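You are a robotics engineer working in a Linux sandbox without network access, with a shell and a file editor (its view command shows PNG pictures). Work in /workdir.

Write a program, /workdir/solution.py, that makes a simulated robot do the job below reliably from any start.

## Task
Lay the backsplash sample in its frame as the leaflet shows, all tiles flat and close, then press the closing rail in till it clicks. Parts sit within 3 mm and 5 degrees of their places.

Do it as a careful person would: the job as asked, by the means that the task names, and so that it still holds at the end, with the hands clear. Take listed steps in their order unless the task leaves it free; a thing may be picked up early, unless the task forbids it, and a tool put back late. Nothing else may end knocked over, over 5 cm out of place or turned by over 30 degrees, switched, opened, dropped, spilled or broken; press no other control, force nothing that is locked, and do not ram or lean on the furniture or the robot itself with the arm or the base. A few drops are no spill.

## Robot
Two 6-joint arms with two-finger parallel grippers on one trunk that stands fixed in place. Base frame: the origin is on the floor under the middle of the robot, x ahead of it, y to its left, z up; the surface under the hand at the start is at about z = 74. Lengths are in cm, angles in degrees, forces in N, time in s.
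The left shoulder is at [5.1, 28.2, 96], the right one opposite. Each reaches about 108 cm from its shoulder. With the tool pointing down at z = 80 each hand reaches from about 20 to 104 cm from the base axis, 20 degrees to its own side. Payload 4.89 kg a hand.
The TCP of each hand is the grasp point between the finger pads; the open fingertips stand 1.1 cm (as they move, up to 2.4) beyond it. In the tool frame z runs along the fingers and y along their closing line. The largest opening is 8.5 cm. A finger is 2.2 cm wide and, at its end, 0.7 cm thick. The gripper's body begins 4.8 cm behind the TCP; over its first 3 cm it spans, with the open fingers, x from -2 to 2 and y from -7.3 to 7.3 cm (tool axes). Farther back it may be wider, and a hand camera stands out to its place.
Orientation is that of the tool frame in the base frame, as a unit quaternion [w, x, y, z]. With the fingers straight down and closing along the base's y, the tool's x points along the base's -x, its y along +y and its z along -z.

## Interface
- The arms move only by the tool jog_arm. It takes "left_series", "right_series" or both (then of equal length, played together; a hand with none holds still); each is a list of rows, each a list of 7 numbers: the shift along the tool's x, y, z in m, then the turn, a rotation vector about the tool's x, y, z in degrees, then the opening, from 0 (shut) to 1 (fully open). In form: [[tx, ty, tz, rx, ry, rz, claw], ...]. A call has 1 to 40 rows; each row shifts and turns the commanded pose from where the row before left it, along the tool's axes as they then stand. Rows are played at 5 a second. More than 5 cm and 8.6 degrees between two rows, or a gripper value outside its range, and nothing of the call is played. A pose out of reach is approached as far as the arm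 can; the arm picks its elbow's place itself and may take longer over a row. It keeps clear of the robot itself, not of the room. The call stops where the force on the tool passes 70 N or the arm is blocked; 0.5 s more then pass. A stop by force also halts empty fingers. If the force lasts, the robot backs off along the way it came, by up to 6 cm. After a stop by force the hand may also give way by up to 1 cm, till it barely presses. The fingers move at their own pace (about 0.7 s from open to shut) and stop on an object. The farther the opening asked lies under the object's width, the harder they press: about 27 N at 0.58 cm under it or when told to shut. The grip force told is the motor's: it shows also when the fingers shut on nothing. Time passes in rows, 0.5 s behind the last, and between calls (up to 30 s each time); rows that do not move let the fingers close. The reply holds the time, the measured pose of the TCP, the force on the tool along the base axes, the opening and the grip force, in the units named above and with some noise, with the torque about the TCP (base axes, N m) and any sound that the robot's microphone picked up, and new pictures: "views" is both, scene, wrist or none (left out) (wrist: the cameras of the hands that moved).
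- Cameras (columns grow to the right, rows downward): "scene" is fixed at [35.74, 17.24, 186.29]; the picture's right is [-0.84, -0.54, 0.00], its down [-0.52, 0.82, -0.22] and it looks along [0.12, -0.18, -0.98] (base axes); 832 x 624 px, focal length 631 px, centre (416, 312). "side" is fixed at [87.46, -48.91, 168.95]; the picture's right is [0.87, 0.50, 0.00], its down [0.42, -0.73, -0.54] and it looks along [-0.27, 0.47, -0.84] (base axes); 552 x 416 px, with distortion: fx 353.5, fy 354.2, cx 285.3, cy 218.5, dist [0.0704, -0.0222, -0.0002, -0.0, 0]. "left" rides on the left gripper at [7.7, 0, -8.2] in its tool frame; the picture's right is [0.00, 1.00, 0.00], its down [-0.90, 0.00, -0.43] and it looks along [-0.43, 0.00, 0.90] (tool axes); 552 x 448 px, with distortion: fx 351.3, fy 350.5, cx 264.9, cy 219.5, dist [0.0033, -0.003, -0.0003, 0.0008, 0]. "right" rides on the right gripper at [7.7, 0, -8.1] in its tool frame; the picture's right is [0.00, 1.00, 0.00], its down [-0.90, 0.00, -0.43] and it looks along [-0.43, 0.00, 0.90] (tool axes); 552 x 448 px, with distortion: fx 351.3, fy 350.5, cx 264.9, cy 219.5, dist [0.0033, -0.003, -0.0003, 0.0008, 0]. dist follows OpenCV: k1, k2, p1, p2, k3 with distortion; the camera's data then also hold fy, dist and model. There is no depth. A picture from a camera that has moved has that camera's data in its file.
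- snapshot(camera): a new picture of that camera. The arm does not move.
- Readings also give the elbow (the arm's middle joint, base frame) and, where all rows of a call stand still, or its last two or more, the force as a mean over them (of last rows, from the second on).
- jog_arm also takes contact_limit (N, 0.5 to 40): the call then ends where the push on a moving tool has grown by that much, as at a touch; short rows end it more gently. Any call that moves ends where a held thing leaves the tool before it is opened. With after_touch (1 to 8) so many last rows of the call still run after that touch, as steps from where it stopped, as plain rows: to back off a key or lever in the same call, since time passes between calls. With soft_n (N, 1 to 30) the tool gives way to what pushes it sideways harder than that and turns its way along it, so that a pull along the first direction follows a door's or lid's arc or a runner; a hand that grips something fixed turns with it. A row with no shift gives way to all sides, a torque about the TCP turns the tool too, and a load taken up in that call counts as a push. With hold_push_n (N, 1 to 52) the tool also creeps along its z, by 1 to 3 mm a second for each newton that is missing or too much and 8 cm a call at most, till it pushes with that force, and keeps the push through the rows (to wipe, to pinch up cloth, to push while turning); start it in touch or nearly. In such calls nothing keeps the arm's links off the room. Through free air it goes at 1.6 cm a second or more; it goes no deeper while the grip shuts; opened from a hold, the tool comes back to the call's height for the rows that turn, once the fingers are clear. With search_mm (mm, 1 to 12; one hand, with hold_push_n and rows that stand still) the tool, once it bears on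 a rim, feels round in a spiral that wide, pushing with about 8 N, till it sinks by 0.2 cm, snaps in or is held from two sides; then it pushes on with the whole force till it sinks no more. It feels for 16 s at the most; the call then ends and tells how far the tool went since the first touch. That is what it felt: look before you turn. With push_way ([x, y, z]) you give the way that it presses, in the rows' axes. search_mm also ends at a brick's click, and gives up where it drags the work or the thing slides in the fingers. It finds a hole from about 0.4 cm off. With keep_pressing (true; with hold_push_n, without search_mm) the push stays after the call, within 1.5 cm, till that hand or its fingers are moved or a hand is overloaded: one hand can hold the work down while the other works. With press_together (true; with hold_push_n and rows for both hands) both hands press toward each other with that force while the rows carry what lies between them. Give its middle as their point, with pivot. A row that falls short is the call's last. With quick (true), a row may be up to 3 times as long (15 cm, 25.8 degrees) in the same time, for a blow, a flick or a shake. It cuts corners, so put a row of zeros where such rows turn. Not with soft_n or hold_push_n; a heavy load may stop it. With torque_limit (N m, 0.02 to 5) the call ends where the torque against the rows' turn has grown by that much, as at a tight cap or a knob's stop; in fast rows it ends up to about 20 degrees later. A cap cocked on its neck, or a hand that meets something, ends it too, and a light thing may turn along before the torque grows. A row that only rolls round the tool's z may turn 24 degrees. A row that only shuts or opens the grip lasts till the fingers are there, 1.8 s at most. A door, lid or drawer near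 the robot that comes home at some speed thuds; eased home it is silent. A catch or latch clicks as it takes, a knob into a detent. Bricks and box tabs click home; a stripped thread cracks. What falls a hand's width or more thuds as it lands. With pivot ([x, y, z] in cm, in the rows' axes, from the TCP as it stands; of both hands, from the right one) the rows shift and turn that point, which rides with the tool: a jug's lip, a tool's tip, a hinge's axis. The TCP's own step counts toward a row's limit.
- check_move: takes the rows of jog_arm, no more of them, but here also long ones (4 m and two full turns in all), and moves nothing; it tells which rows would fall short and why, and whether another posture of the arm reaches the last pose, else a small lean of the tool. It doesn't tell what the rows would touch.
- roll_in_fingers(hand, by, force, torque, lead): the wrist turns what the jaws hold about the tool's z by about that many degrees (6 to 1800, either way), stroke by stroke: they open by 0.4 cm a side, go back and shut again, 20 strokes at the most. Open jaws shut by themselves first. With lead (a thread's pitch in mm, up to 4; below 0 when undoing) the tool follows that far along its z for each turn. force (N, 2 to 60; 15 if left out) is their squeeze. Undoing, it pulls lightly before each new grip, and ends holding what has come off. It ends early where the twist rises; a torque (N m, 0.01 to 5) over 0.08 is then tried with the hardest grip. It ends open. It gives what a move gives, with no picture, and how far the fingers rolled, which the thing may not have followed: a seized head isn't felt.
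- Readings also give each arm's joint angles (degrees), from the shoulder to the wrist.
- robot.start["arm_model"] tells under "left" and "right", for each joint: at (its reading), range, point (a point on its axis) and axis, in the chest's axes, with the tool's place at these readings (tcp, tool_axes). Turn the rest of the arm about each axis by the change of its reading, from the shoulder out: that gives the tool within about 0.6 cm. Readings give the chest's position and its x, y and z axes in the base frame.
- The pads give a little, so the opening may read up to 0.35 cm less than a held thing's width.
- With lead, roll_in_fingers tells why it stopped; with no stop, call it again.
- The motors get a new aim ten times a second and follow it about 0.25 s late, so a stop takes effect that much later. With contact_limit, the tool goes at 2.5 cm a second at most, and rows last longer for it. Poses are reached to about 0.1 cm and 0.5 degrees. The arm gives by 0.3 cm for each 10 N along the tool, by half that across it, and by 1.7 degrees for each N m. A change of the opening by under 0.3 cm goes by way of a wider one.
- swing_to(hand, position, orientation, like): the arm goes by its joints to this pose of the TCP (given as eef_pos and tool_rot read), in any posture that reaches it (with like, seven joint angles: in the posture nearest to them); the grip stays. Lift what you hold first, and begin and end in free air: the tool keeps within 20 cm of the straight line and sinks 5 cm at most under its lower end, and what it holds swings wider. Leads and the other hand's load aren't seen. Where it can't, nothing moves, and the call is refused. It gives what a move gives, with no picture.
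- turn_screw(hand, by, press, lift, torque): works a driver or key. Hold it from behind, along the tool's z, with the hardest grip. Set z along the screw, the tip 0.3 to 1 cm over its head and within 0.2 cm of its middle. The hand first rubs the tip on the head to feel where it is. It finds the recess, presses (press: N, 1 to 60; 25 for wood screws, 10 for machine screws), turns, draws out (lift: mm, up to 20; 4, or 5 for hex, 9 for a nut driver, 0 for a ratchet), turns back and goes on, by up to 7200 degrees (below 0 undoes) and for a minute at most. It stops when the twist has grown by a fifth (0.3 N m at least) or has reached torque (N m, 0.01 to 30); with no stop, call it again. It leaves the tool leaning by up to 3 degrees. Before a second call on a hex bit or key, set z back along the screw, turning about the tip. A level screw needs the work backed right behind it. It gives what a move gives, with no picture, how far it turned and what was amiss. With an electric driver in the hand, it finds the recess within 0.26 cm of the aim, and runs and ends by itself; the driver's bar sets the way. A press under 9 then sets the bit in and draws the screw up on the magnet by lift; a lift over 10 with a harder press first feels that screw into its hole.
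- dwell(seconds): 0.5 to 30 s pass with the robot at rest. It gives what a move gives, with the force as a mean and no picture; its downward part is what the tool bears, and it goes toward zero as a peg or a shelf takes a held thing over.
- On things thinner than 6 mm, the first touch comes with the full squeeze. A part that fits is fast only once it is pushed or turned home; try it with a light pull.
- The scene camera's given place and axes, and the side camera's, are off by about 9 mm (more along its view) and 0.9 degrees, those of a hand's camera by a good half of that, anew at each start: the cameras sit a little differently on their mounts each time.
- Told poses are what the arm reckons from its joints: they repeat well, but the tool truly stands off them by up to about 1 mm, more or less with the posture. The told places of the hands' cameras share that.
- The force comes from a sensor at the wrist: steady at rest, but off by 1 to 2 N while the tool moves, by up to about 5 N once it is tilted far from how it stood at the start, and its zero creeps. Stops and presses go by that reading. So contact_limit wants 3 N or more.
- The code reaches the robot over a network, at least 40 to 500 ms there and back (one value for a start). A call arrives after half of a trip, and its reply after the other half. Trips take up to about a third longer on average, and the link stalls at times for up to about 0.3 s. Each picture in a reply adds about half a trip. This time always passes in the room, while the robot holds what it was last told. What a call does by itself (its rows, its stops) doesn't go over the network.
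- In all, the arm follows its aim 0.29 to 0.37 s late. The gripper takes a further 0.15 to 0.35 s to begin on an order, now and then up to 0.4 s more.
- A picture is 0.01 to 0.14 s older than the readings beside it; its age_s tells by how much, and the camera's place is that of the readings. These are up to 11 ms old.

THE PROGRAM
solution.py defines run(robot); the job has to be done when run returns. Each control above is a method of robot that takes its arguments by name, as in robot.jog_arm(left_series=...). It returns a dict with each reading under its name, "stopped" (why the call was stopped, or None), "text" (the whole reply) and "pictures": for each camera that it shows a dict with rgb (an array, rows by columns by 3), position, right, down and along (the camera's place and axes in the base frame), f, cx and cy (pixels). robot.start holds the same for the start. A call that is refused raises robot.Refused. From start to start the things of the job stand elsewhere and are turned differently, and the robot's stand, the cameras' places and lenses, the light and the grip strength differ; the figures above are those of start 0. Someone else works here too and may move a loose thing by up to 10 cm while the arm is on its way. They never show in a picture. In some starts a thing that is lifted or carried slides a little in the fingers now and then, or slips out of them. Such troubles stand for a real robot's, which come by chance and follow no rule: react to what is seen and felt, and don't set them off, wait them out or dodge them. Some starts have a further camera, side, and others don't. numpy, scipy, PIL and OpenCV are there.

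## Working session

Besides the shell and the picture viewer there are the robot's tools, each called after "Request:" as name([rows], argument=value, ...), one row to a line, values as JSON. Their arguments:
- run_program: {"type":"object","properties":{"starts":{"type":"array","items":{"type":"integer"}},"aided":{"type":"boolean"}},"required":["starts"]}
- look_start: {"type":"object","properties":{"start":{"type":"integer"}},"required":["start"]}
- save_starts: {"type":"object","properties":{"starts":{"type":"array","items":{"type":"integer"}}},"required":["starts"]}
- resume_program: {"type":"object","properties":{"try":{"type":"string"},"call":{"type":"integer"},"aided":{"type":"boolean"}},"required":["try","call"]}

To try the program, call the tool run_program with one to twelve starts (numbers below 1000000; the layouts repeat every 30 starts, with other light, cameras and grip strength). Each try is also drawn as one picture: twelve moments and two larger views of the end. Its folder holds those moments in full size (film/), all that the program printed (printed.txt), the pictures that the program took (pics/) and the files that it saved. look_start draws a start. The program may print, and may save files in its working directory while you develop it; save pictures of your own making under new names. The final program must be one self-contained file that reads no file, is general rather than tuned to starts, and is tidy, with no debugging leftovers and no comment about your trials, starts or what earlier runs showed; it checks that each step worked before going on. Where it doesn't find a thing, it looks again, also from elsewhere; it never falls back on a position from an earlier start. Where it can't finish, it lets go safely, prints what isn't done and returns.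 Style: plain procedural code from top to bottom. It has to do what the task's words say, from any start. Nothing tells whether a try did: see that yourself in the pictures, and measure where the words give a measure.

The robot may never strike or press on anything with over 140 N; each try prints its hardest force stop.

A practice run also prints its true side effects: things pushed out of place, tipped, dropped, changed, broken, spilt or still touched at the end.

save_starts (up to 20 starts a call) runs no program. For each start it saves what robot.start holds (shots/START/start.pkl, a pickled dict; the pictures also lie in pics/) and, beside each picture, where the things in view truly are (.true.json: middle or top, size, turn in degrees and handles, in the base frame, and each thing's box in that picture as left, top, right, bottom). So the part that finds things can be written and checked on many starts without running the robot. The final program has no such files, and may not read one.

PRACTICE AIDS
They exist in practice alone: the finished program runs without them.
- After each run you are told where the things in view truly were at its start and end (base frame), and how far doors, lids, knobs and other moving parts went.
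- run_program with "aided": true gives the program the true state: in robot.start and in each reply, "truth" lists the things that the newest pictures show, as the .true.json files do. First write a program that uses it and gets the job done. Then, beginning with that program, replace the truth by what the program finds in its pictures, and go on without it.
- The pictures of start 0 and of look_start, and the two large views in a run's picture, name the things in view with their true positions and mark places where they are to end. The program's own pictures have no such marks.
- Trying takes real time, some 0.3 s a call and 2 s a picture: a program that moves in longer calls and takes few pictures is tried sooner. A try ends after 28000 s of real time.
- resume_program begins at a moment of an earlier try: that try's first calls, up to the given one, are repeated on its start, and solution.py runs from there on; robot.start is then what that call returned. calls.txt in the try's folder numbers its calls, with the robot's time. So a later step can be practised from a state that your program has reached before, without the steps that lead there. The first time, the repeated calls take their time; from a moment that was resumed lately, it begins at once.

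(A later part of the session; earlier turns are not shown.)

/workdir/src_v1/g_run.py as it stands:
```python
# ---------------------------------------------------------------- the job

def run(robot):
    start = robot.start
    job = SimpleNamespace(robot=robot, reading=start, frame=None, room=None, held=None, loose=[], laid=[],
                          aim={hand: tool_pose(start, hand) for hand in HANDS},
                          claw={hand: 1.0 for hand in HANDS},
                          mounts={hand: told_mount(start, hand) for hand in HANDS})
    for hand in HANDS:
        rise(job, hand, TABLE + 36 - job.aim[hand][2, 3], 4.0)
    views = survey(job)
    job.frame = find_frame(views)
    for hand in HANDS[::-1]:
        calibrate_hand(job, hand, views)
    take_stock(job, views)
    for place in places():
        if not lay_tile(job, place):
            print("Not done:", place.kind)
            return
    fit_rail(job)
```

```bash
cd /workdir && cat src/c_arms.py src/d_finding.py
```

```text
# ---------------------------------------------------------------- moving the arms

ARM_BASE, ARM_OFFSET, WRIST_LINK, HAND_LENGTH = (6, 42, 96), 13.4, 10.0, 24.2
ARM_NEAREST, ARM_FARTHEST, ROLL_LIMIT = 15, 80.6, 170
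FULL_OPENING = 8.5
MAP_LOW, MAP_HIGH = (24, -70), (110, 70)

# Balls round the fingers, the gripper and its camera (tool axes), then the radii of these and of the wrist's three.
HAND_BALLS = np.array([(0, 2, 0), (0, -2, 0), (0, 4.5, -6), (0, -4.5, -6), (8, 0, -9.5), (0, 0, -11), (0, 0, -17)])
RADII = np.array([1.5, 1.5, 2.8, 2.8, 3.0, 4.5, 4.5, 5.0, 5.0, 7.7])


class Lost(Exception):
    """The part in work has left the fingers or is not where it should be. The argument is its last pose, or None."""


class Stuck(Exception):
    """The job cannot go on. The argument says why."""


def side_of(hand):
    return 1 if hand == "left" else -1


def posture(hand, pose):
    """For a tool pose: the arm's stretch and azimuth, the roll of its wrist, and the balls round hand and wrist."""
    side = side_of(hand)
    wrist = pose[:3, 3] - HAND_LENGTH * pose[:3, 2]
    reach = wrist - np.multiply(ARM_BASE, (1, side, 1))
    azimuth = np.arctan2(reach[1], reach[0]) + side * np.arcsin(min(ARM_OFFSET / np.hypot(*reach[:2]), 1))
    outward = side * np.array([-np.sin(azimuth), np.cos(azimuth), 0])
    link = side * np.cross(pose[:3, 2], outward)
    link /= np.linalg.norm(link)
    joint = wrist - WRIST_LINK * link
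    return SimpleNamespace(stretch=np.linalg.norm(reach + ARM_OFFSET * outward - WRIST_LINK * link),
                           azimuth=np.degrees(azimuth),
                           roll=np.degrees(np.arctan2(-link @ pose[:3, 1], -link @ pose[:3, 0])),
                           balls=np.vstack([apply(pose, HAND_BALLS), wrist, joint, joint + 12.7 * outward]))


def reachable(hand, *poses):
    arms = [posture(hand, pose) for pose in poses]
    return all(ARM_NEAREST < arm.stretch < ARM_FARTHEST and abs(arm.roll) < ROLL_LIMIT for arm in arms)


def crowding(job, hand, poses):
    """A cost for how near hand and wrist come, at the worst of these poses, to things that stand round the work."""
    if job.room is None:
        return 0.0
    balls = np.array([posture(hand, pose).balls for pose in poses]) - (*MAP_LOW, TABLE)
    room = ndimage.map_coordinates(job.room, np.moveaxis(balls, -1, 0), order=1, mode="nearest") - RADII
    return float(12 * (np.clip(2 - room, 0, 12) ** 2).sum(1).max())


def line(hand, start, goal, pace):
    """Poses on the straight way to goal, a row apart, turning the way round that the wrist allows."""
    first, last = posture(hand, start), posture(hand, goal)
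    turn = wrap(yaw_of(goal) - yaw_of(start))
    turn += 360 * round((last.azimuth + last.roll - first.azimuth - first.roll - turn) / 360)
    tilt = step_between(flat_pose(0, 0, 0, turn) @ start, goal)[3:]
    way = goal[:3, 3] - start[:3, 3]
    count = int(max(np.linalg.norm(way) / pace, (abs(turn) + np.linalg.norm(tilt)) / 8)) + 1
    poses = []
    for share in np.arange(1, count + 1) / count:
        poses.append(flat_pose(0, 0, 0, share * turn) @ start @ make_pose(turn=share * tilt))
        poses[-1][:3, 3] = start[:3, 3] + share * way
    return poses


def where(job, hand):
    return tool_pose(job.reading, hand)


def play(job, hand, poses, opening=None, **options):
    """Lead a hand through poses, one row each. Returns why it was stopped, or None."""
    holding = job.held and job.held.hand == hand
    if opening is not None and not holding:
        job.claw[hand] = float(np.clip(opening / FULL_OPENING, 0, 1))
    for first in range(0, len(poses), 40):
        part = [job.aim[hand]] + poses[first:first + 40]
        rows = [(step_between(a, b) / (100, 100, 100, 1, 1, 1)).tolist() + [job.claw[hand]]
                for a, b in zip(part, part[1:])]
        job.reading = job.robot.jog_arm(**{hand + "_series": rows}, views="none", **options)
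        stopped, here, way = job.reading["stopped"], where(job, hand), (part[-1] - part[0])[:3, 3]
        job.sounds += [text for text in job.reading["text"].splitlines() if text.startswith("heard")]
        job.aim[hand] = part[-1]
        if stopped and "row's line" in stopped:
            job.aim[hand] = shifted(part[-1], way * ((here - part[-1])[:3, 3] @ way) / max(way @ way, 1e-9))
        elif stopped or "hold_push_n" in options:
            job.aim[hand] = here
        elif np.linalg.norm((here - part[-1])[:3, 3]) > 0.6:
            job.aim[hand], stopped = here, "fell short"
        if holding and job.reading[hand + "_width"] < job.held.size[1] - 0.4:
            last_pose, job.held = here @ job.held.pose, None
            raise Lost(last_pose)
        if stopped:
            return stopped
    return None


def move(job, hand, goal, pace=2.0, opening=None):
    return play(job, hand, line(hand, job.aim[hand], goal, pace), opening)


def feel(job, hand, goal, limit=4.0, pace=0.15):
    """Go to goal but stop at a touch."""
    return play(job, hand, line(hand, job.aim[hand], goal, pace), contact_limit=limit)


def set_fingers(job, hand, opening):
    play(job, hand, [job.aim[hand]] * 4, opening)


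def rise(job, hand, height, pace=1.5):
    return move(job, hand, shifted(job.aim[hand], (0, 0, height)), pace)


def back_off(job, hand, distance, pace=1.5):
    """Draw the hand back along its fingers."""
    return move(job, hand, moved(job.aim[hand], (0, 0, -distance, 0, 0, 0)), pace)


def look(job, hand):
    """Let the hand settle and take its picture. The aim, which drifts on long ways, is tied to the reading again."""
    job.reading = job.robot.jog_arm(**{hand + "_series": [[0] * 6 + [job.claw[hand]]]}, views="wrist")
    job.aim[hand] = moved(job.aim[hand], step_between(job.aim[hand], where(job, hand)) * np.repeat((0.8, 0.25), 3))
    return make_view(job.reading, hand, job.mounts)


def travel(job, hand, goal, opening=None, pace=4.0):
    """Go to goal through free air: straight if that is clear, else by the least crowded detour."""
    start = job.aim[hand]
    best = line(hand, start, goal, pace)
    if crowding(job, hand, best) > crowding(job, hand, [start, goal]) + 5:
        detours = [[shifted(end, (0, 0, max(start[2, 3], goal[2, 3], TABLE + height) - end[2, 3]))
                    for end in (start, goal)] for height in (0, 16, 24, 34)]
        detours += [[shifted(end, (x - end[0, 3], y - end[1, 3], 0))] for end in (start, goal)
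                    for x in (40, 52, 64, 76, 88) for y in np.linspace(start[1, 3], goal[1, 3], 3)]
        ways = [best] + [sum((line(hand, a, b, pace) for a, b in zip([start] + vias, vias + [goal])), [])
                         for vias in detours if reachable(hand, *vias)]
        best = min(ways, key=lambda way: crowding(job, hand, way) + len(way))
    note("travel", hand, goal[:3, 3], len(best), crowding(job, hand, best), quiet=crowding(job, hand, best) < 20)
    stopped = play(job, hand, best, opening)
    if stopped:
        print("The", hand, "hand was stopped on its way:", stopped)
    return stopped


def take_turn(job, hand):
    """Get the other hand out of the way."""
    job.hand = hand
    park(job, HANDS[hand == "left"])


def park(job, hand):
    goal = tool_down((38, 38 * side_of(hand), TABLE + 40), 0)
    if np.linalg.norm(goal - job.aim[hand]) > 1:
        travel(job, hand, goal, FULL_OPENING)


def look_at(job, hand, point, distance, yaw=None, slant=0.25):
    """A picture of point from about that far, with the hand at about that yaw as far as reach and room allow.
    slant is the tangent of the angle between the line of sight and the fingers."""
    yaw = yaw_of(job.aim[hand]) if yaw is None else yaw
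    options = []
    for turn in range(-180, 180, 30):
        for lean in (0, 15, -15, 30):
            tool = tool_down((0, 0, 0), yaw + turn, lean)
            tool = shifted(tool, point - apply(tool, (7.7 - slant * distance, 0, distance - 8.2)))
            if reachable(hand, tool):
                options.append((crowding(job, hand, [tool]) + abs(lean) + abs(turn) / 3, tool))
    if options:
        travel(job, hand, min(options, key=lambda option: option[0])[1], FULL_OPENING)
    return look(job, hand)


# ---------------------------------------------------------------- looking round

# Where the left hand looks from (x, y, height over the table, lean); the right hand mirrors it.
LOW_SPOTS = ((46, 20, 38, -12), (74, 20, 38, 0), (66, 40, 38, -8))
HIGH_SPOTS = ((70, 38, 50, -12), (62, 31, 50, -12), (62, 40, 50, -12), (50, 32, 50, -12))
OTHER_SPOTS = ((42, 36, 32, -12), (50, 6, 32, -12), (64, 26, 34, -5), (80, 8, 36, 0), (82, 34, 36, 0))
TALLEST = 30
GREYS = ("slate", "pearl")


def survey(job, spots):
    """Pictures of the whole table from high up, by each hand on its side."""
    views = []
    for hand in HANDS:
        take_turn(job, hand)
        for x, y, height, lean in spots:
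            travel(job, hand, tool_down((x, y * side_of(hand), TABLE + height), 0, lean), FULL_OPENING)
            views.append(look(job, hand))
    return views


def calibrate_hand(job, hand, far_views, guesses):
    """Measure the frame and the hand camera's mount together, starting from each guess at the frame's pose.
    False if the frame's edges were not all there."""
    take_turn(job, hand)
    views = []
    for yaw, height, back in ((0, 26, 4), (90, 17, 1), (0, 17, 6), (-90, 17, 1)):
        goal = tool_down(job.frame[:3, 3] + (0, 0, height), yaw * side_of(hand))
        travel(job, hand, moved(goal, (back, 0, 0, 0, 0, 0)), FULL_OPENING)
        views.append(look(job, hand))
    mount, fits = job.mounts[hand], []
    for guess in guesses:
        pose, support = calibrate(views, [view for view in far_views if view["hand"] == hand], guess)
        fits.append((share_found(support), pose, job.mounts[hand]))
        job.mounts[hand] = mount
    share, pose, mount = max(fits, key=lambda fit: fit[0])
    note("calibrated", hand, step_between(job.frame, pose)[[0, 1, 5]], step_between(job.mounts[hand], mount), *[fit[0] for fit in fits], frame=pose)
    if share > 0.65:
        job.frame, job.mounts[hand] = pose, mount
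    return share > 0.65


def locate_frame(job, views):
    """Find the frame in a survey, and measure from close by, with each hand, where it is and which way round."""
    guesses = frame_guesses(views, table_grid(MAP_LOW, MAP_HIGH, 0.5))
    job.frame = max(guesses, key=lambda pose: frame_evidence(views, pose))
    note("found", job.frame[:2, 3], yaw_of(job.frame), frame=job.frame, views=[v.get('call') for v in views])
    guesses = frame_guesses(views, table_grid(job.frame[:2, 3] - 19, job.frame[:2, 3] + 19, 0.5))
    return calibrate_hand(job, "right", views, guesses) and calibrate_hand(job, "left", views, [job.frame])


def blueness(colours, seen):
    """Blue over red, as a share of the table's; and log red over the table's."""
    red, blue = colours[..., 0], colours[..., 2] - colours[..., 0]
    table = seen & (blue >= np.percentile(blue[seen], 75))
    return blue / max(np.median(blue[table]), 0.2), red - np.median(red[table])


def table_cells():
    grid = table_grid(MAP_LOW, MAP_HIGH, 1.0)
    return np.dstack([grid, np.full(grid.shape[:2], TABLE)])


def bare_table(views, glare=np.inf):
    """For each cell, the share of the pictures that show it as bare table: blue, grey where a shadow falls, or
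    brighter than glare."""
    grid = table_grid(MAP_LOW, MAP_HIGH, 1.0)
    bare, count = np.zeros(grid.shape[:2]), np.zeros(grid.shape[:2])
    for view in views:
        colours, weight = from_above(view, grid, TABLE)
        if weight.any():
            blue, red = blueness(colours, weight > 0)
            like_table = (blue > 0.5) | ((red < 0.2) & (blue > -0.15)) | (red > glare)
            bare += ndimage.binary_opening((weight > 0) & like_table)
            count += weight > 0
    return bare / np.maximum(count, 1)


def surface_heights(view, partners, step=3):
    """For every third pixel, the greatest height at which it matches pictures taken from nearby (999: unknown)."""
    camera, mask = camera_of(view), unhidden(view)[::step, ::step] > 0.99
    rows, columns = np.mgrid[:view["log"].shape[0]:step, :view["log"].shape[1]:step]
    rays = np.dstack([(np.dstack([columns, rows]) - view["centre"]) / view["focal"], np.ones(rows.shape)])
    rays = rays @ camera[:3, :3].T
    pictures = [np.where(unhidden(other)[..., None] > 0, cv2.GaussianBlur(other["log"], (0, 0), 1.5), np.nan)
                for other in [view] + partners]
    heights, costs = np.arange(TABLE, TABLE + TALLEST, 0.6), []
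    for z in heights:
        points = camera[:3, 3] + rays * (z - camera[2, 3]) / rays[..., 2:]
        gaps = [sample(log, project(other, points)) - pictures[0][::step, ::step]
                for other, log in zip(partners, pictures[1:])]
        if z == TABLE:
            gains = [np.nanmedian(gap, (0, 1)) for gap in gaps]
        gaps = [cv2.blur(np.fmin(np.abs(gap - gain).max(-1), 0.3), (3, 3)) for gap, gain in zip(gaps, gains)]
        costs.append(np.sort(gaps, 0)[:2].mean(0))
    least = np.min(costs, 0)
    top = np.where(np.array(costs) < 1.3 * least + 0.005, heights[:, None, None], 0).max(0)
    top = ndimage.maximum_filter(np.where(least < 0.06, top, 999), 3)
    blue, red = blueness(view["log"][::step, ::step], mask)
    table = ndimage.binary_opening(mask & (blue > 0.45) & (red < 0.35), np.ones((3, 3)))
    return np.where(table, TABLE, top).astype("f")


def measure_heights(views):
    """For each square cm, how high things may stand on it: what is left when the space that the pictures see through
    is carved away. Beyond the table a wall may stand."""
    cells, surfaces = table_cells(), []
    for view in views:
        partners = sorted((other for other in views if other["hand"] == view["hand"] and other is not view),
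                          key=lambda other: np.linalg.norm(camera_of(other) - camera_of(view)))
        surfaces.append(surface_heights(view, partners[:4]))
    heights = np.full(cells.shape[:2], TALLEST)
    for z in range(TALLEST - 1, -1, -1):
        for view, surface in zip(views, surfaces):
            pixels = (project(view, cells + (0, 0, z + 0.5)) / 3).astype("f")
            heights[cv2.remap(surface, pixels, None, cv2.INTER_NEAREST, borderValue=999) < TABLE + z + 0.5] = z
    bare = ndimage.binary_opening(bare_table(views) > 0.5, iterations=2)
    heights[bare] = 0
    table = np.zeros(cells.shape[:2], np.uint8)
    cv2.fillConvexPoly(table, cv2.convexHull(np.argwhere(bare)[:, ::-1].astype(np.int32)), 1)
    heights[table == 0] = 99
    heights[(cells[..., 0] < 45) & (np.abs(cells[..., 1]) < 57)] = 0
    note("room", heights=heights)
    return heights


def map_room(job, heights):
    """Keep, for each cubic cm, the distance to the nearest tall thing. The frame and the parts are known to be low,
    though their plain faces tell the pictures little of their height."""
    gaps = np.min([distance_to(table_cells(), pose, boxes[0]) for boxes, pose in obstacles(job)], 0)
    things, _ = ndimage.label((heights > 5) & (gaps > 1.5))
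    heights = np.where((things > 0) & np.isin(things, things[gaps > 4]), heights, 0)
    solid = np.arange(2 * TALLEST) < heights[..., None]
    job.room = ndimage.distance_transform_edt(~solid) - ndimage.distance_transform_edt(solid)


def ring_round(kind, pose):
    x, y = SIZE[kind][0] / 2, SIZE[kind][1] / 2
    return apply(pose, [(a * x, b * (y + 1.8), 0) for a in np.linspace(-1, 1, 8) for b in (-1, 1)]
                 + [(a * (x + 1.8), b * y, 0) for a in (-1, 1) for b in (-1, 0, 1)])


def bare_round(bare, kind, pose):
    """The share of a part's surroundings that is bare table."""
    return np.mean(ndimage.map_coordinates(bare, (ring_round(kind, pose)[:, :2] - MAP_LOW).T, order=0) > 0.4)


def colour_of(views, kind, pose):
    """A part's red brightness over its surroundings, its hue (red - green, blue - red), and how blotchy it is."""
    length, width, height = SIZE[kind]
    along, across = np.linspace(-1, 1, 9), np.linspace(-1, 1, 3)
    top = apply(pose, [(x * (length / 2 - 0.6), y * (width / 2 - 0.5), height) for x in along for y in across])
    found = []
    for view in views:
        mask, inside, around = unhidden(view), project(view, top), project(view, ring_round(kind, pose))
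        inside, around = (pixels[sample(mask, pixels) > 0.99] for pixels in (inside, around))
        if len(inside) > 15 and len(around) > 8:
            colours = sample(view["log"], inside)
            red, green, blue = np.median(colours, 0)
            found.append((red - np.median(sample(view["log"], around)[:, 0]), red - green, blue - red,
                          colours[:, 0].std()))
    return np.median(found, 0) if found else np.full(4, 9.0)


def colour_misfit(kind, colour):
    """How far a colour is from the kind's own, with or without a sheen that washes out its hue."""
    expected = np.array([(1, 1, 1, 0), (1, 0.7, 0.7, 0)]) * (*COLOUR[kind], 0)
    off = np.abs(colour - expected) - (0.12, 0.07, 0.15, 0.12)
    return min(np.maximum(off, 0) @ (0.7, 2.0, 1.2, 1.0))


def misses_at(job, pose):
    """How often a close look has found no part here."""
    return sum(np.linalg.norm((pose - missed)[:2, 3]) < 1.5 for missed in job.missed)


def doubt_about(job, pose):
    """What a find's score loses for lying deep inside a tall thing, and where parts have been missed before."""
    headroom = ndimage.map_coordinates(job.room, (apply(pose, [(0, 0, 8)]) - (*MAP_LOW, TABLE)).T, order=1)[0]
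    return 0.3 * max(-2 - headroom, 0) + 0.04 * misses_at(job, pose) ** 2


def lies_free(job, part):
    spine = apply(part.pose, [(x * part.size[0], 0, 0) for x in (-0.3, 0, 0.3)])
    return all(distance_to(spine, pose, boxes[0]).min() > 0.3 for boxes, pose in obstacles(job))


def missing_kinds(job):
    """The kinds of the parts that are neither laid nor known to lie about, the broadest first."""
    missing = Counter(place.kind for place in PLACES) - Counter(part.kind for part in job.laid + job.loose)
    return sorted(missing.elements(), key=lambda kind: -SIZE[kind][0] * SIZE[kind][1])


def take_stock(job, views):
    """Note where the parts that are not yet laid lie on the table, as far as the pictures show them plainly."""
    job.loose = []
    wanted, grid = missing_kinds(job), table_grid(MAP_LOW, MAP_HIGH, 0.25)
    bare, guesses = bare_table(views), {}
    for kinds, foot in ((set(wanted) - {"rail"}, TABLE), (set(wanted) & {"rail"}, TABLE + RAIL_FOOT)):
        if kinds:
            guesses.update(outline_guesses(views, grid, sorted(kinds), foot))
    rated = []
    for kind in guesses:
        for score, pose in guesses[kind]:
            colour = colour_of(views, kind, pose)
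            score = score / CLEAREST[kind] - colour_misfit(kind, colour) - doubt_about(job, pose)
            score -= 0.8 * max(0.7 - bare_round(bare, kind, pose), 0)
            if score > 0.5:
                rated.append(make_part(kind, pose, score=score, brightness=colour[0], flat=True))
    for part in sorted(rated, key=lambda part: -part.score):
        alike = GREYS if part.kind in GREYS else (part.kind,)
        if sum(kind in alike for kind in wanted) > sum(other.kind in alike for other in job.loose):
            job.loose += [part] if lies_free(job, part) else []
    greys = sorted((part for part in job.loose if part.kind in GREYS), key=lambda part: part.brightness)
    if len(greys) == 2:
        greys[0].kind, greys[1].kind = GREYS
    note("parts", len(job.loose), missing_kinds(job), *["%s(%.0f,%.0f)%.2f" % (p.kind, *p.pose[:2, 3], p.score) for p in job.loose[::-1]], rated=rated, parts=list(job.loose), views=[v.get('call') for v in views], frame=job.frame)


def find_faint(job, views, kind):
    """Look for a part by its rim alone, as a patch of light can wash out its colour and half of its outline."""
    foot, parts = TABLE + RAIL_FOOT * (kind == "rail"), []
    bare = bare_table(views, glare=0.7)
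    for _, pose in outline_guesses(views, table_grid(MAP_LOW, MAP_HIGH, 0.25), [kind], foot, 40, faint=True)[kind]:
        part = make_part(kind, pose, flat=True)
        if lies_free(job, part) and bare_round(bare, kind, pose) > (0.4 if kind == "rail" else 0.8):
            shape = make_shape(body_of(part), TINT[kind], outline=False, rims=True)
            part.pose, support = fit_pose(views, shape, pose, (0.3, 0.3, 0, 0, 0, 2), (3, 2))
            part.score = (share_found(support) + found_both_ways(support, 1)) / 2 - doubt_about(job, pose)
            parts.append(part)
    note("faint", kind, *["(%.1f,%.1f)%.2f" % (*p.pose[:2, 3], p.score) for p in sorted(parts, key=lambda p: -p.score)[:4]])
    job.loose += sorted((part for part in parts if part.score > 0.48), key=lambda part: part.score)[-1:]


def follow_frame(job, views, others):
    """Refit the frame in close pictures. False if it is no longer near where it was."""
    pose = job.frame
    for _ in range(2):
        pose, support = fit_pose(views, FRAME_RIMS, pose, (0.1, 0.1, 0, 0, 0, 0.5), (4, 3, 2), others)
        note("frame", step_between(job.frame, pose)[[0, 1, 5]], found_both_ways(support, 20), support=support, view=views[0], fits=[(FRAME_RIMS, pose)], others=others, before=job.frame)
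        if found_both_ways(support, 20) > 0.48:
            job.frame = pose
            return True
        pose = search_pose(views, FRAME_RIMS, job.frame, step_grid((0, 1, 0.07), (1, 1, 0.07), (5, 3, 0.5)), others)
    return False


def look_again(job):
    """Survey the table anew, and from other spots too if a part is still missing."""
    views = survey(job, LOW_SPOTS)
    if not follow_frame(job, views, obstacles(job)[1:]):
        locate_frame(job, views)
    take_stock(job, views)
    if missing_kinds(job):
        views += survey(job, OTHER_SPOTS)
        take_stock(job, views)
    for kind in missing_kinds(job):
        find_faint(job, views, kind)


def settle(part, things):
    """The pose in which a tile at this spot comes to rest on the table and on the things under it."""
    level = flat_pose(*part.pose[:2, 3], TABLE, yaw_of(part.pose))
    x, y = (np.linspace(0.25 - size / 2, size / 2 - 0.25, int(3 * size)) for size in part.size[:2])
    spots = np.array([(a, b, 1) for a in x for b in y])
    ground = np.max([np.where(distance_to(apply(level, spots), pose, box) < 0, pose[2, 3] + box[1, 2], TABLE)
                     for boxes, pose in things for box in boxes], 0)
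    slope_x, slope_y, height = linprog((0, 0, 1), -spots, TABLE - ground, bounds=(None, None)).x
    return level @ make_pose((0, 0, height), np.degrees(np.arctan((slope_y, -slope_x, 0))))


def fit_fallen(views, kind, point, things):
    """Parts of this kind that may lie near a point, tilted, on their side or on other things, each with a score."""
    length, width, height = SIZE[kind]
    grid = table_grid(point[:2] - 12 - length / 2, point[:2] + 12 + length / 2, 0.25)
    guesses = []
    for foot in (0, 0.7, FLOOR, 2.0, WALL_TOP):
        guesses += outline_guesses(views, grid, [kind], TABLE + foot, 8, any_contrast=True)[kind]
    guesses = [pose for _, pose in sorted(guesses, key=lambda guess: -guess[0])
               if settle(make_part(kind, pose), things)[2, 3] < pose[2, 3] + 0.8]
    if kind == "rail":
        ways, slack = [(SIZE[kind], roll) for roll in (0, 30, -30)], (0.5, 0.5, 0.5, 3, 8, 4)
    else:
        ways, slack = [(SIZE[kind], 0)] + [((length, height, width), 0)] * (width < 2), (0.5, 0.5, 0, 0, 0, 4)
    parts = []
    for guess in guesses[:12]:
        for size, roll in ways:
            part = SimpleNamespace(kind=kind, size=size, pose=moved(guess, (0, 0, 0, roll, 0, 0)))
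            for reaches in ((8, 6), (4, 3), (3, 2)):
                part.pose = part.pose if kind == "rail" else settle(part, things)
                part.pose, support = fit_pose(views, make_shape(body_of(part)), part.pose, slack, reaches, things)
            colour = colour_of(views, kind, part.pose)
            colour[0] = max(COLOUR[kind][0], colour[0] - 0.3)
            known = any(np.linalg.norm((pose - part.pose)[:2, 3]) < 1.2 for _, pose in things[1:])
            part.score = (share_found(support) + found_both_ways(support, 3) - colour_misfit(kind, colour)) / 2
            sunk = (settle(part, things) - part.pose)[2, 3]
            part.score -= 0.15 * known + 0.4 * max(sunk - 0.5, 0)
            part.flat = size == SIZE[kind] and part.pose[2, 2] > 0.9997 and (kind == "rail" or part.pose[2, 3] < TABLE + 0.1)
            parts.append(part)
    note("fit fallen", *["%s%s %.2f" % (p.pose[:3, 3].round(1), p.size[1], p.score) for p in sorted(parts, key=lambda p: -p.score)[:3]], parts=parts)
    return parts


def find_fallen(job, kind, last_pose, least):
    """Look from three sides for a part near where it was last. False if nothing there scores that much."""
    point = np.r_[last_pose[:2, 3], TABLE + FLOOR]
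    rise(job, job.hand, max(TABLE + 12 - job.aim[job.hand][2, 3], 0))
    views = [look_at(job, job.hand, point, 31, yaw, 0.3) for yaw in (-120, 0, 120)]
    follow_frame(job, views, obstacles(job)[1:])
    note("fallen", kind, last_pose[:3, 3], fallen=(kind, last_pose, [v['call'] for v in views], obstacles(job), job.frame))
    parts = fit_fallen(views, kind, point, obstacles(job))
    for part in parts:
        part.score -= doubt_about(job, part.pose) + on_its_side(part) * 0.15 * (1 + misses_at(job, part.pose))
    found = sorted((part for part in parts if part.score > least), key=lambda part: part.score)[-1:]
    job.loose += found
    return bool(found)


def recover(job, kind, last_pose):
    """Find a part again: near where it was last, else anywhere on the table, else in the frame. The second time
    round, a doubtful find near where it was last will do."""
    print("Looking for the", kind, "part.")
    for least in (0.62, 0.38):
        if last_pose is not None and find_fallen(job, kind, last_pose, least):
            return
        look_again(job)
        if any(part.kind == kind for part in job.loose) or find_fallen(job, kind, job.frame, 0.66):
            return
    raise Stuck(f"no {kind} part was found")
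```

```bash
cd /workdir && cat src/e_picking.py src/f_laying.py src/g_run.py
```

```text
# ---------------------------------------------------------------- picking up and putting down

LOOK_BACK = (0, 0, -7.0, 0, 0, 0)
CARRY = WALL_TOP + 2.3
BEHIND = 1.8
TOPPLE = 45


def level_room(things, points):
    """The least level distance from points to things that stand higher than they do."""
    return min(np.where(apply(np.linalg.inv(pose), points)[:, 2] < box[1, 2] - 0.3,
                        distance_to(points, pose, box), 9).min() for boxes, pose in things for box in boxes)


def finger_room(things, tool, opening):
    tip = tip_depth(opening)
    return level_room(things, apply(tool, [(x, side * (opening / 2 + out), tip - up) for x in (-1.1, 0, 1.1)
                                           for side in (-1, 1) for out, up in ((0, 0), (0.7, 0), (1.3, 0.8))]))


def on_its_side(part):
    return part.size[1] < part.size[2]


def grip_on(part, along=0, lean=0):
    """The tool's pose in a part's axes when it grips the part across its width."""
    _, width, top = part.size
    tip = top - (0.55 if on_its_side(part) else 0.8 if part.kind == "rail" else 1.0)
    height = tip + tip_depth(width) * np.cos(np.radians(lean)) + 1.1 * abs(np.sin(np.radians(lean)))
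    return tool_down((along - (height - top + 0.5) * np.tan(np.radians(lean)), 0, height), 0, lean)


def ways_to_lay(job, hand, grip, place):
    """The turns (0 or 180) in which a hand can bring a part to its place with this grip, each with a cost."""
    target = job.frame @ place.pose
    if posture(hand, tool_down(target[:3, 3] + (0, 0, 6), 0)).stretch > ARM_FARTHEST:
        return []
    tools = {turn: [target @ flat_pose(0, -back, height, turn) @ grip for back in (0, BEHIND) for height in (0, 4)]
             for turn in (0, 180)}
    return [(crowding(job, hand, poses), turn) for turn, poses in tools.items() if reachable(hand, *poses)]


def choose_grip(job, part, place):
    """The best hand, way round, grip and opening for a part that is to go to a place, or None."""
    length, width, _ = part.size
    things, options = obstacles(job), []
    for lean in (0, 12, -12, 24, -24, -36):
        for along in (0, 0.2 * length, -0.2 * length):
            grip = grip_on(part, along, lean)
            laying = {hand: min(ways_to_lay(job, hand, grip, place) + [(200, 0)])[0] for hand in HANDS}
            for turn in range(0, 360, 90 if length == width else 180):
                pose = part.pose @ flat_pose(0, 0, 0, turn)
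                tools = [pose @ grip, moved(pose @ grip, LOOK_BACK), shifted(pose @ grip, (0, 0, CARRY))]
                gap = next((gap for gap in (2.0, 1.2, 0.6) if finger_room(things, tools[0], width + gap) > gap / 6), 0)
                for hand in HANDS:
                    if gap and reachable(hand, *tools):
                        arm = posture(hand, tools[0])
                        cost = (crowding(job, hand, tools) + laying[hand] + 4 * abs(lean) + 15 * abs(along)
                                - 20 * gap + abs(arm.roll) / 20 + arm.stretch / 2)
                        options.append((cost, hand, pose, grip, width + gap))
    if options: note("grip", part.kind, part.pose[:3, 3], *[(o[0], o[1], step_between(grip_on(part), o[3])[[0, 4]], o[4], crowding(job, o[1], [o[2] @ o[3]])) for o in [min(options, key=lambda option: option[0])]][0])
    return min(options, key=lambda option: option[0])[1:] if options else None


def drag_clear(job, part):
    """Press on a part that leaves the fingers no room, and slide it to where it does. Returns its new pose."""
    length, width, top = part.size
    things, options = obstacles(job), []
    underside = [(x * (length / 2 - 0.25), y * (width / 2 - 0.25), 0)
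                 for x in np.linspace(-1, 1, 15) for y in np.linspace(-1, 1, 5)]
    for angle in range(0, 360, 45):
        way = flat_pose(0, 0, 0, yaw_of(part.pose) + angle)[:3, 0]
        for distance in (1, 2, 3, 4):
            goal = shifted(part.pose, distance * way)
            if level_room(things, apply(goal, underside)) < 0:
                break
            room = finger_room(things, goal @ grip_on(part), width + 1.2)
            options.append((min(room, 0.8) - distance / 20, goal))
    tools = [(hand, tool_down(apply(part.pose, (0, 0, top)) + (0, 0, tip_depth(0)), yaw_of(part.pose) + turn))
             for hand in HANDS for turn in (0, 180)]
    tools = [(hand, tool) for hand, tool in tools if reachable(hand, tool, moved(tool, LOOK_BACK))]
    if not options or not tools:
        job.missed.append(part.pose)
        return part.pose
    goal = max(options, key=lambda option: option[0])[1]
    hand, tool = min(tools, key=lambda item: crowding(job, item[0], [item[1]]) + posture(*item).stretch)
    take_turn(job, hand)
    travel(job, hand, moved(tool, LOOK_BACK), 0)
    look(job, hand)
    move(job, hand, shifted(tool, (0, 0, 2.0)))
    if feel(job, hand, shifted(tool, (0, 0, -0.5)), 4.0, 0.2):
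        start = job.aim[hand]
        play(job, hand, [start] * 3 + line(hand, start, shifted(start, (goal - part.pose)[:3, 3]), 0.25), hold_push_n=6)
    note("dragged", part.kind, (goal - part.pose)[:3, 3], job.reading[hand + "_wrist_force"], job.reading["stopped"])
    rise(job, hand, 4.0)
    return goal


def refit_part(job, views, part):
    """Refine a part's pose in close pictures. False if it is not where it was."""
    others, stereo = obstacles(job), len(views) > 1
    shape = make_shape(body_of(part), TINT[part.kind] if part.flat else None, rims=not stereo)
    steps = step_grid((0, 1.0, 0.1), (1, 1.0, 0.1), (2, 0.75 * stereo, 0.25), (5, 8, 1)) * (1 if part.flat else 0.4)
    pose = search_pose(views, shape, part.pose, steps, others)
    pose, support = fit_pose(views, shape, pose, (0.5, 0.5, 0.3 * stereo, 0, 0, 3), others=others)
    if stereo:
        pose, support = fit_pose(views, make_shape(shape.boxes), pose, (0.2, 0.2, 0.1, 0, 0, 1), (3, 2, 2), others)
    note("refit", part.kind, step_between(part.pose, pose)[[0, 1, 2, 5]], best_both_ways(support), true_step(part.kind, pose), support=support, view=views[-1], fits=[(shape, pose)])
    doubted = misses_at(job, part.pose) > 0 or not part.flat
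    if share_found(support) < 0.4 or (best_both_ways(support) < 0.6 and not doubted):
        return False
    part.pose = pose
    return True


def pick_up(job, part, hand, grip, opening):
    """Grip a loose part and lift it. False if it was not there or the grip failed."""
    take_turn(job, hand)
    views = []
    if part.kind == "rail":
        views.append(look_at(job, hand, part.pose[:3, 3], 26, wrap(yaw_of(part.pose) + 90, 180)))
    if travel(job, hand, moved(part.pose @ grip, LOOK_BACK), opening):
        return False
    if not refit_part(job, views + [look(job, hand)], part):
        return False
    goal = part.pose @ grip
    move(job, hand, moved(goal, (0, 0, -2.0, 0, 0, 0)))
    feel(job, hand, goal, 5.0, 0.3)
    if step_between(goal, where(job, hand))[2] > -0.5:
        set_fingers(job, hand, 0)
        width, (length, *across) = job.reading[hand + "_width"], part.size
        across.sort(key=lambda size: abs(size - width))
        note("gripped", part.kind, width, job.reading[hand + "_grip_force"], step_between(goal, where(job, hand)))
        if abs(across[0] - width) < 0.25:
            grip = moved(grip, step_between(goal, where(job, hand)) * (1, 0, 1, 0, 1, 0))
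            job.held = SimpleNamespace(kind=part.kind, size=(length, *across), pose=np.linalg.inv(grip), hand=hand,
                                       origin=part.pose, flat=part.flat and across[0] > across[1])
            if part.kind == "rail" and job.holder is None:
                job.holder = part.pose
            rise(job, hand, max(TABLE + CARRY - part.pose[2, 3], 2.5), 1.0)
            return True
        set_fingers(job, hand, opening)
    back_off(job, hand, 7.0)
    return False


def held_pose(job):
    return where(job, job.held.hand) @ job.held.pose


def let_go(job):
    held, job.held = job.held, None
    set_fingers(job, held.hand, held.size[1] + 0.55)
    back_off(job, held.hand, 2.0, 0.7)


def free_spot(job, place, grip):
    """A pose on the bare table for the held part, near where it came from, with room for the hand in this grip and
    within reach of a hand that can lay it."""
    held, cells = job.held, table_cells()
    taken = [(pose, boxes[0]) for boxes, pose in obstacles(job)]
    taken += [(pose, HOLDER) for pose in job.missed + [job.holder] if pose is not None]
    room = np.min([job.room[..., 1] - 4] + [distance_to(cells, pose, box) for pose, box in taken], 0)
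    outline = np.vstack([[(x, y, 0) for x in np.linspace(-0.5, 0.5, 7) * held.size[0]
                          for y in np.linspace(-0.5, 0.5, 5) * (held.size[1] + 4)],
                         apply(grip, [(x, 0, -z) for x in (-2, 2) for z in range(0, 16, 3)])])
    upright, options = grip_on(held), []
    layers = [hand for hand in HANDS if ways_to_lay(job, hand, upright, place)]
    for x, y in table_grid((38, -36), (82, 37), 2.0).reshape(-1, 2):
        for yaw in range(0, 360, 45):
            pose = flat_pose(x, y, TABLE + PEGS * (held.kind == "rail"), yaw)
            gap = ndimage.map_coordinates(room, (apply(pose, outline)[:, :2] - MAP_LOW).T, order=1).min()
            if gap > 0.5 and reachable(held.hand, pose @ grip, shifted(pose @ grip, (0, 0, CARRY))):
                again = [crowding(job, hand, [pose @ upright]) for hand in layers if reachable(hand, pose @ upright)]
                options.append((crowding(job, held.hand, [pose @ grip]) + min(again + [300]) - 10 * min(gap, 5)
                                + np.linalg.norm((pose - held.origin)[:2, 3])
                                + abs(wrap(yaw - yaw_of(held.origin))) / 15, pose))
    return min(options, key=lambda option: option[0])[1] if options else held.origin


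def put_down(job, place):
    """Set the held part down where it can be gripped afresh. A strip that is on its side, and held high enough, is
    set on its edge so that it rolls onto its broad face."""
    held, hand, grip = job.held, job.held.hand, np.linalg.inv(job.held.pose)
    length, width, height = held.size
    topple = on_its_side(held) and apply(grip, (0, 0, tip_depth(width)))[2] > 0.9
    if topple:
        grip = make_pose((0, -height / 2, 0), (-TOPPLE, 0, 0)) @ shifted(grip, (0, -width / 2, 0))
    rise(job, hand, max(TABLE + CARRY + 0.7 - held_pose(job)[2, 3], 0), 1.0)
    spot = free_spot(job, place, grip)
    above = shifted(spot, (0, 0, TABLE + CARRY + 0.7 - spot[2, 3]))
    travel(job, hand, above @ grip, pace=3.0)
    look(job, hand)
    feel(job, hand, shifted(spot, (0, 0, -0.6)) @ grip, 4.0, 0.25)
    early = (where(job, hand) - spot @ grip)[2, 3]
    note("put down", held.kind, spot[:3, 3], early, held.size, topple)
    let_go(job)
    rise(job, hand, 4.0)
    if early > 1.0 or topple:
        raise Lost(spot)
    job.loose.append(SimpleNamespace(kind=held.kind, size=held.size, pose=spot, flat=not on_its_side(held)))


def fetch(job, place):
    """Get a part for this place into a hand, in a grip in which it can be laid. False if that takes another go."""
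    target = job.frame @ place.pose
    parts = [part for part in job.loose if part.kind == place.kind]
    if not parts:
        raise Lost(None)
    part = min(parts, key=lambda part: np.linalg.norm((part.pose - target)[:2, 3]) + 99 * part.flat)
    job.loose = [other for other in job.loose if other is not part]
    choice = choose_grip(job, part, place)
    if choice is None:
        raise Lost(drag_clear(job, part))
    hand, part.pose, grip, opening = choice
    if not pick_up(job, part, hand, grip, opening):
        job.missed.append(part.pose)
        raise Lost(part.pose)
    if job.held.flat and ways_to_lay(job, hand, np.linalg.inv(job.held.pose), place):
        return True
    put_down(job, place)
    return False


# ---------------------------------------------------------------- laying tiles

def bring_over(job, place, tool_at, attempt):
    """Carry the held part to tool_at(turn) and refit the frame from there. Returns the turn, or None. At a later
    attempt the frame has just been seen whole, so a poor picture from this close is no reason to stop."""
    held, outward = job.held, job.frame[:3, 0] * (1 if place.last else -1)
    ways = ways_to_lay(job, held.hand, np.linalg.inv(held.pose), place)
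    _, turn = min(ways, key=lambda way: way[0] - 10 * tool_at(way[1])[:3, 0] @ outward)
    if travel(job, held.hand, tool_at(turn), pace=3.0):
        return None
    view = look(job, held.hand)
    note("held", held.kind, true_step(held.kind, held_pose(job)))
    seen = follow_frame(job, [view], obstacles(job)[1:] + [(body_of(held), held_pose(job))])
    return turn if seen or attempt > 0 else None


def start_over(job, place):
    """Put down a part that would not go in, and see that the frame is still where it was."""
    put_down(job, place)
    if not follow_frame(job, [look_at(job, job.hand, job.frame[:3, 3], 34)], obstacles(job)[1:]):
        look_again(job)


def set_in(job, place, attempt):
    """Put the held tile on the frame's floor, a finger's room behind its place and against the side it abuts.
    The tile that closes a wide row dips one end first and is levelled once that end touches its neighbour
    (or, at every other attempt, the wall). Returns where the tile lies in the frame, or None if it is still held."""
    held, hand = job.held, job.held.hand
    length, width, _ = held.size
    tight = place.last and width > BEHIND
    side = 1 if place.last and (attempt % 2 or not tight) else -1
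    dip, height = (np.degrees(0.75 / length), 0.8) if tight else (0, 0.45)

    def tool_at(turn, gap=0.5, height=CARRY - FLOOR, dip=0):
        end = shifted(place.pose, (side * (length / 2 - gap), -BEHIND, height)) @ make_pose(turn=(0, side * dip, 0))
        return job.frame @ end @ flat_pose(-side * length / 2, 0, 0, turn) @ np.linalg.inv(held.pose)

    turn = bring_over(job, place, tool_at, attempt)
    if turn is None:
        return None
    move(job, hand, tool_at(turn, 0.5, 2.2, dip), 0.7)
    if feel(job, hand, tool_at(turn, 0.5, height, dip), 4.0, 0.2):
        note("early", step_between(tool_at(turn, 0, 0) @ held.pose, held_pose(job)), true_step(held.kind, held_pose(job)))
        return None
    for _ in range(2):
        touched = feel(job, hand, tool_at(turn, -0.9, height, dip), 3.5, 0.06)
        gap = side * (tool_at(turn, 0, height, dip) - job.aim[hand])[:3, 3] @ job.frame[:3, 0]
        note("nudged", gap, bool(touched), job.reading[hand + "_wrist_force"])
        if gap < 0.15:
            break
    if not touched or (tight and feel(job, hand, tool_at(turn, gap, height - 0.1), 5.0, 0.06)):
        note("not level", step_between(tool_at(turn, 0, 0) @ held.pose, held_pose(job)), job.reading[hand + "_wrist_force"])
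        move(job, hand, shifted(job.aim[hand], -0.1 * side * job.frame[:3, 0]))
        return None
    feel(job, hand, tool_at(turn, gap + 0.02, -0.3), 4.0, 0.12)
    lying = np.linalg.inv(job.frame) @ held_pose(job)
    note("landed", lying[:3, 3] - place.pose[:3, 3], bool(job.reading["stopped"]), job.reading[hand + "_wrist_force"])
    let_go(job)
    return flat_pose(place.pose[0, 3], lying[1, 3], FLOOR, 0)


def push_home(job, place, lying):
    """Push a tile from behind, with the edges of both fingers, up to the row before it."""
    hand, (length, width, _) = job.hand, place.size
    opening = min(length - 3.8, 7.0)

    def tool_at(v, height, turn):
        return job.frame @ tool_down((lying[0, 3], v - width / 2 - 1.1, FLOOR + height + tip_depth(opening)), turn)

    start, end = lying[1, 3] - 0.5, place.pose[1, 3]
    ways = {turn: [tool_at(start, 2.4, turn), tool_at(end, 0, turn)] for turn in (90, -90)}
    turn = min(ways, key=lambda turn: crowding(job, hand, ways[turn]) - turn / 90
               + 999 * (not reachable(hand, *ways[turn])))
    move(job, hand, tool_at(start, 2.4, turn), 3.0, opening)
    if not feel(job, hand, tool_at(start, 0.3, turn), 5.0, 0.3):
        for _ in range(3):
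            short = (tool_at(end, 0.3, turn) - where(job, hand))[:3, 3] @ job.frame[:3, 1]
            if short < 0.04 or feel(job, hand, shifted(job.aim[hand], short * job.frame[:3, 1]), 9.0, 0.2):
                break
        note("pushed", step_between(tool_at(end, 0.3, turn), where(job, hand)), bool(job.reading["stopped"]), job.reading[hand + "_wrist_force"])
        move(job, hand, shifted(job.aim[hand], -0.4 * job.frame[:3, 1]))
    rise(job, hand, 3.0)


def measure_tile(job, place, swing):
    """Where a tile lies in the frame, seen from straight over its free edge; None if it is not near its place."""
    edge = apply(job.frame @ place.pose, (-0.3 * place.pose[0, 3], -place.size[1] / 2, 0))
    view = look_at(job, job.hand, edge, 27, yaw_of(job.aim[job.hand]) + swing, 0.03)
    shape = make_shape(body_of(place))
    follow_frame(job, [view], obstacles(job)[1:] + [(shape.boxes, job.frame @ place.pose)])
    steps = step_grid((1, 0.6, 0.05), (5, 4, 1)) - (0, 0.35, 0, 0, 0, 0)
    pose = search_pose([view], shape, job.frame @ place.pose, steps, [(FRAME, job.frame)])
    pose, support = fit_pose([view], shape, pose, (0.1, 0.2, 0, 0, 0, 1.5), (3, 2, 2), [(FRAME, job.frame)])
    note("check", place.kind, step_between(job.frame @ place.pose, pose)[[0, 1, 5]], true_step(place.kind, job.frame @ place.pose), support=support, view=view, fits=[(shape, pose)], place=place, laid=list(job.laid), frame=job.frame)
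    return np.linalg.inv(job.frame) @ pose if share_found(support) > 0.45 else None


def lay_tile(job, place, attempt):
    """Set the held tile in, push it home and see that it is there. False if it had to be put down again."""
    lying = set_in(job, place, attempt)
    if lying is None:
        start_over(job, place)
        return False
    for tolerance in (0.17, 0.22, 0.28):
        push_home(job, place, lying)
        seen = measure_tile(job, place, 0)
        seen = measure_tile(job, place, 90) if seen is None else seen
        off = step_between(place.pose, lying if seen is None else seen)
        if abs(off[1]) < tolerance and abs(off[5]) < 10 * tolerance and abs(off[0]) < 0.28:
            return True
        lying = shifted(place.pose, (0, min(off[1] - np.radians(abs(off[5])) * place.size[0] / 2, 0), 0))
    raise Lost(job.frame @ place.pose)


# ---------------------------------------------------------------- the closing rail

def press_rail(job, place):
    """Press on the rail with shut fingers, in its middle and then over its pegs, till it has clicked."""
    hand = job.hand

    def tool_at(u, height, yaw):
        return job.frame @ place.pose @ tool_down((u, 0, place.size[2] + height + tip_depth(0)), yaw)

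    for u, force in ((0, 15), (-8, 30), (8, 30), (0, 45)):
        ways = {yaw: [tool_at(u, 0, yaw), tool_at(u, 3, yaw)] for yaw in (0, 90, 180, 270)}
        yaw = min(ways, key=lambda yaw: crowding(job, hand, ways[yaw]) + 999 * (not reachable(hand, *ways[yaw]))
                  + abs(wrap(yaw_of(ways[yaw][0]) - yaw_of(job.aim[hand]))) / 10)
        move(job, hand, tool_at(u, 3, yaw), 3.0)
        set_fingers(job, hand, 0)
        feel(job, hand, tool_at(u, -0.3, yaw), 5.0, 0.2)
        height = -step_between(tool_at(u, 0, yaw), where(job, hand))[2]
        if -0.2 < height < 0.7:
            play(job, hand, [job.aim[hand]] * 6, hold_push_n=force)
            height = -step_between(tool_at(u, 0, yaw), where(job, hand))[2]
        move(job, hand, tool_at(u, 3, yaw))
        note("pressed", u, height, job.sounds)
        if abs(height) > 0.3:
            raise Lost(job.frame @ place.pose)
        if any("snap" in sound or "click" in sound for sound in job.sounds):
            return
    raise Stuck("the rail is down in its place, but no click was heard")


def fit_rail(job, place, attempt):
    """Feel the held rail's pegs into their holes and press it home. False if it had to be put down again."""
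    held, hand = job.held, job.held.hand

    def tool_at(turn, height=CARRY - FLOOR + 0.7):
        return job.frame @ place.pose @ flat_pose(0, -0.05, height, turn) @ np.linalg.inv(held.pose)

    def in_holes():
        note("rail at", step_between(job.frame @ place.pose, held_pose(job)), job.reading["stopped"])
        return held_pose(job)[2, 3] < TABLE + FLOOR + 0.72

    turn = bring_over(job, place, tool_at, attempt)
    if turn is not None:
        job.sounds.clear()
        move(job, hand, tool_at(turn, 2.4), 0.7)
        feel(job, hand, tool_at(turn, 0.5), 5.0, 0.1)
        for _ in range(3):
            if not in_holes():
                play(job, hand, [job.aim[hand]] * 2, hold_push_n=12, search_mm=4)
        if in_holes():
            let_go(job)
            press_rail(job, place)
            return True
    start_over(job, place)
    return False


# ---------------------------------------------------------------- the job

def get_bearings(job):
    """Find the frame, the things that stand round it and the parts."""
    for hand in HANDS:
        rise(job, hand, TABLE + 36 - job.aim[hand][2, 3], 4.0)
    views = survey(job, LOW_SPOTS + HIGH_SPOTS)
    if not locate_frame(job, views) and not locate_frame(job, views + survey(job, OTHER_SPOTS)):
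        raise Stuck("the frame was not found")
    heights = measure_heights(views)
    map_room(job, heights)
    take_stock(job, views)
    if missing_kinds(job):
        look_again(job)
    map_room(job, heights)


def fill_place(job, place):
    """Fetch a part and fit it in its place, starting over where it is lost or does not go in."""
    fit = fit_rail if place.kind == "rail" else lay_tile
    for attempt in range(12):
        checkpoint(job)
        try:
            if fetch(job, place) and fit(job, place, attempt):
                job.laid.append(place)
                return
        except Lost as lost:
            recover(job, place.kind, lost.args[0])
    raise Stuck(f"the {place.kind} part would not go in")


def withdraw(job):
    """Set down what is still held and take both hands clear."""
    if job.held:
        with suppress(Lost):
            put_down(job, PLACES[len(job.laid)])
    for hand in HANDS:
        rise(job, hand, max(TABLE + 12 - job.aim[hand][2, 3], 0))
        park(job, hand)


def run(robot):
    start = robot.start
    job = SimpleNamespace(robot=robot, reading=start, hand=None, held=None, frame=None, room=None, holder=None,
                          loose=[], laid=[], missed=[], sounds=[],
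                          aim={hand: tool_pose(start, hand) for hand in HANDS},
                          claw={hand: 1.0 for hand in HANDS},
                          mounts={hand: told_mount(start, hand) for hand in HANDS})
    try:
        get_bearings(job)
        for place in PLACES:
            fill_place(job, place)
        print("All tiles are laid and the rail has clicked in.")
    except (Stuck, robot.Refused) as reason:
        print(f"Stopped: {reason}. Not done:", ", ".join(place.kind for place in PLACES[len(job.laid):]))
    withdraw(job)
```

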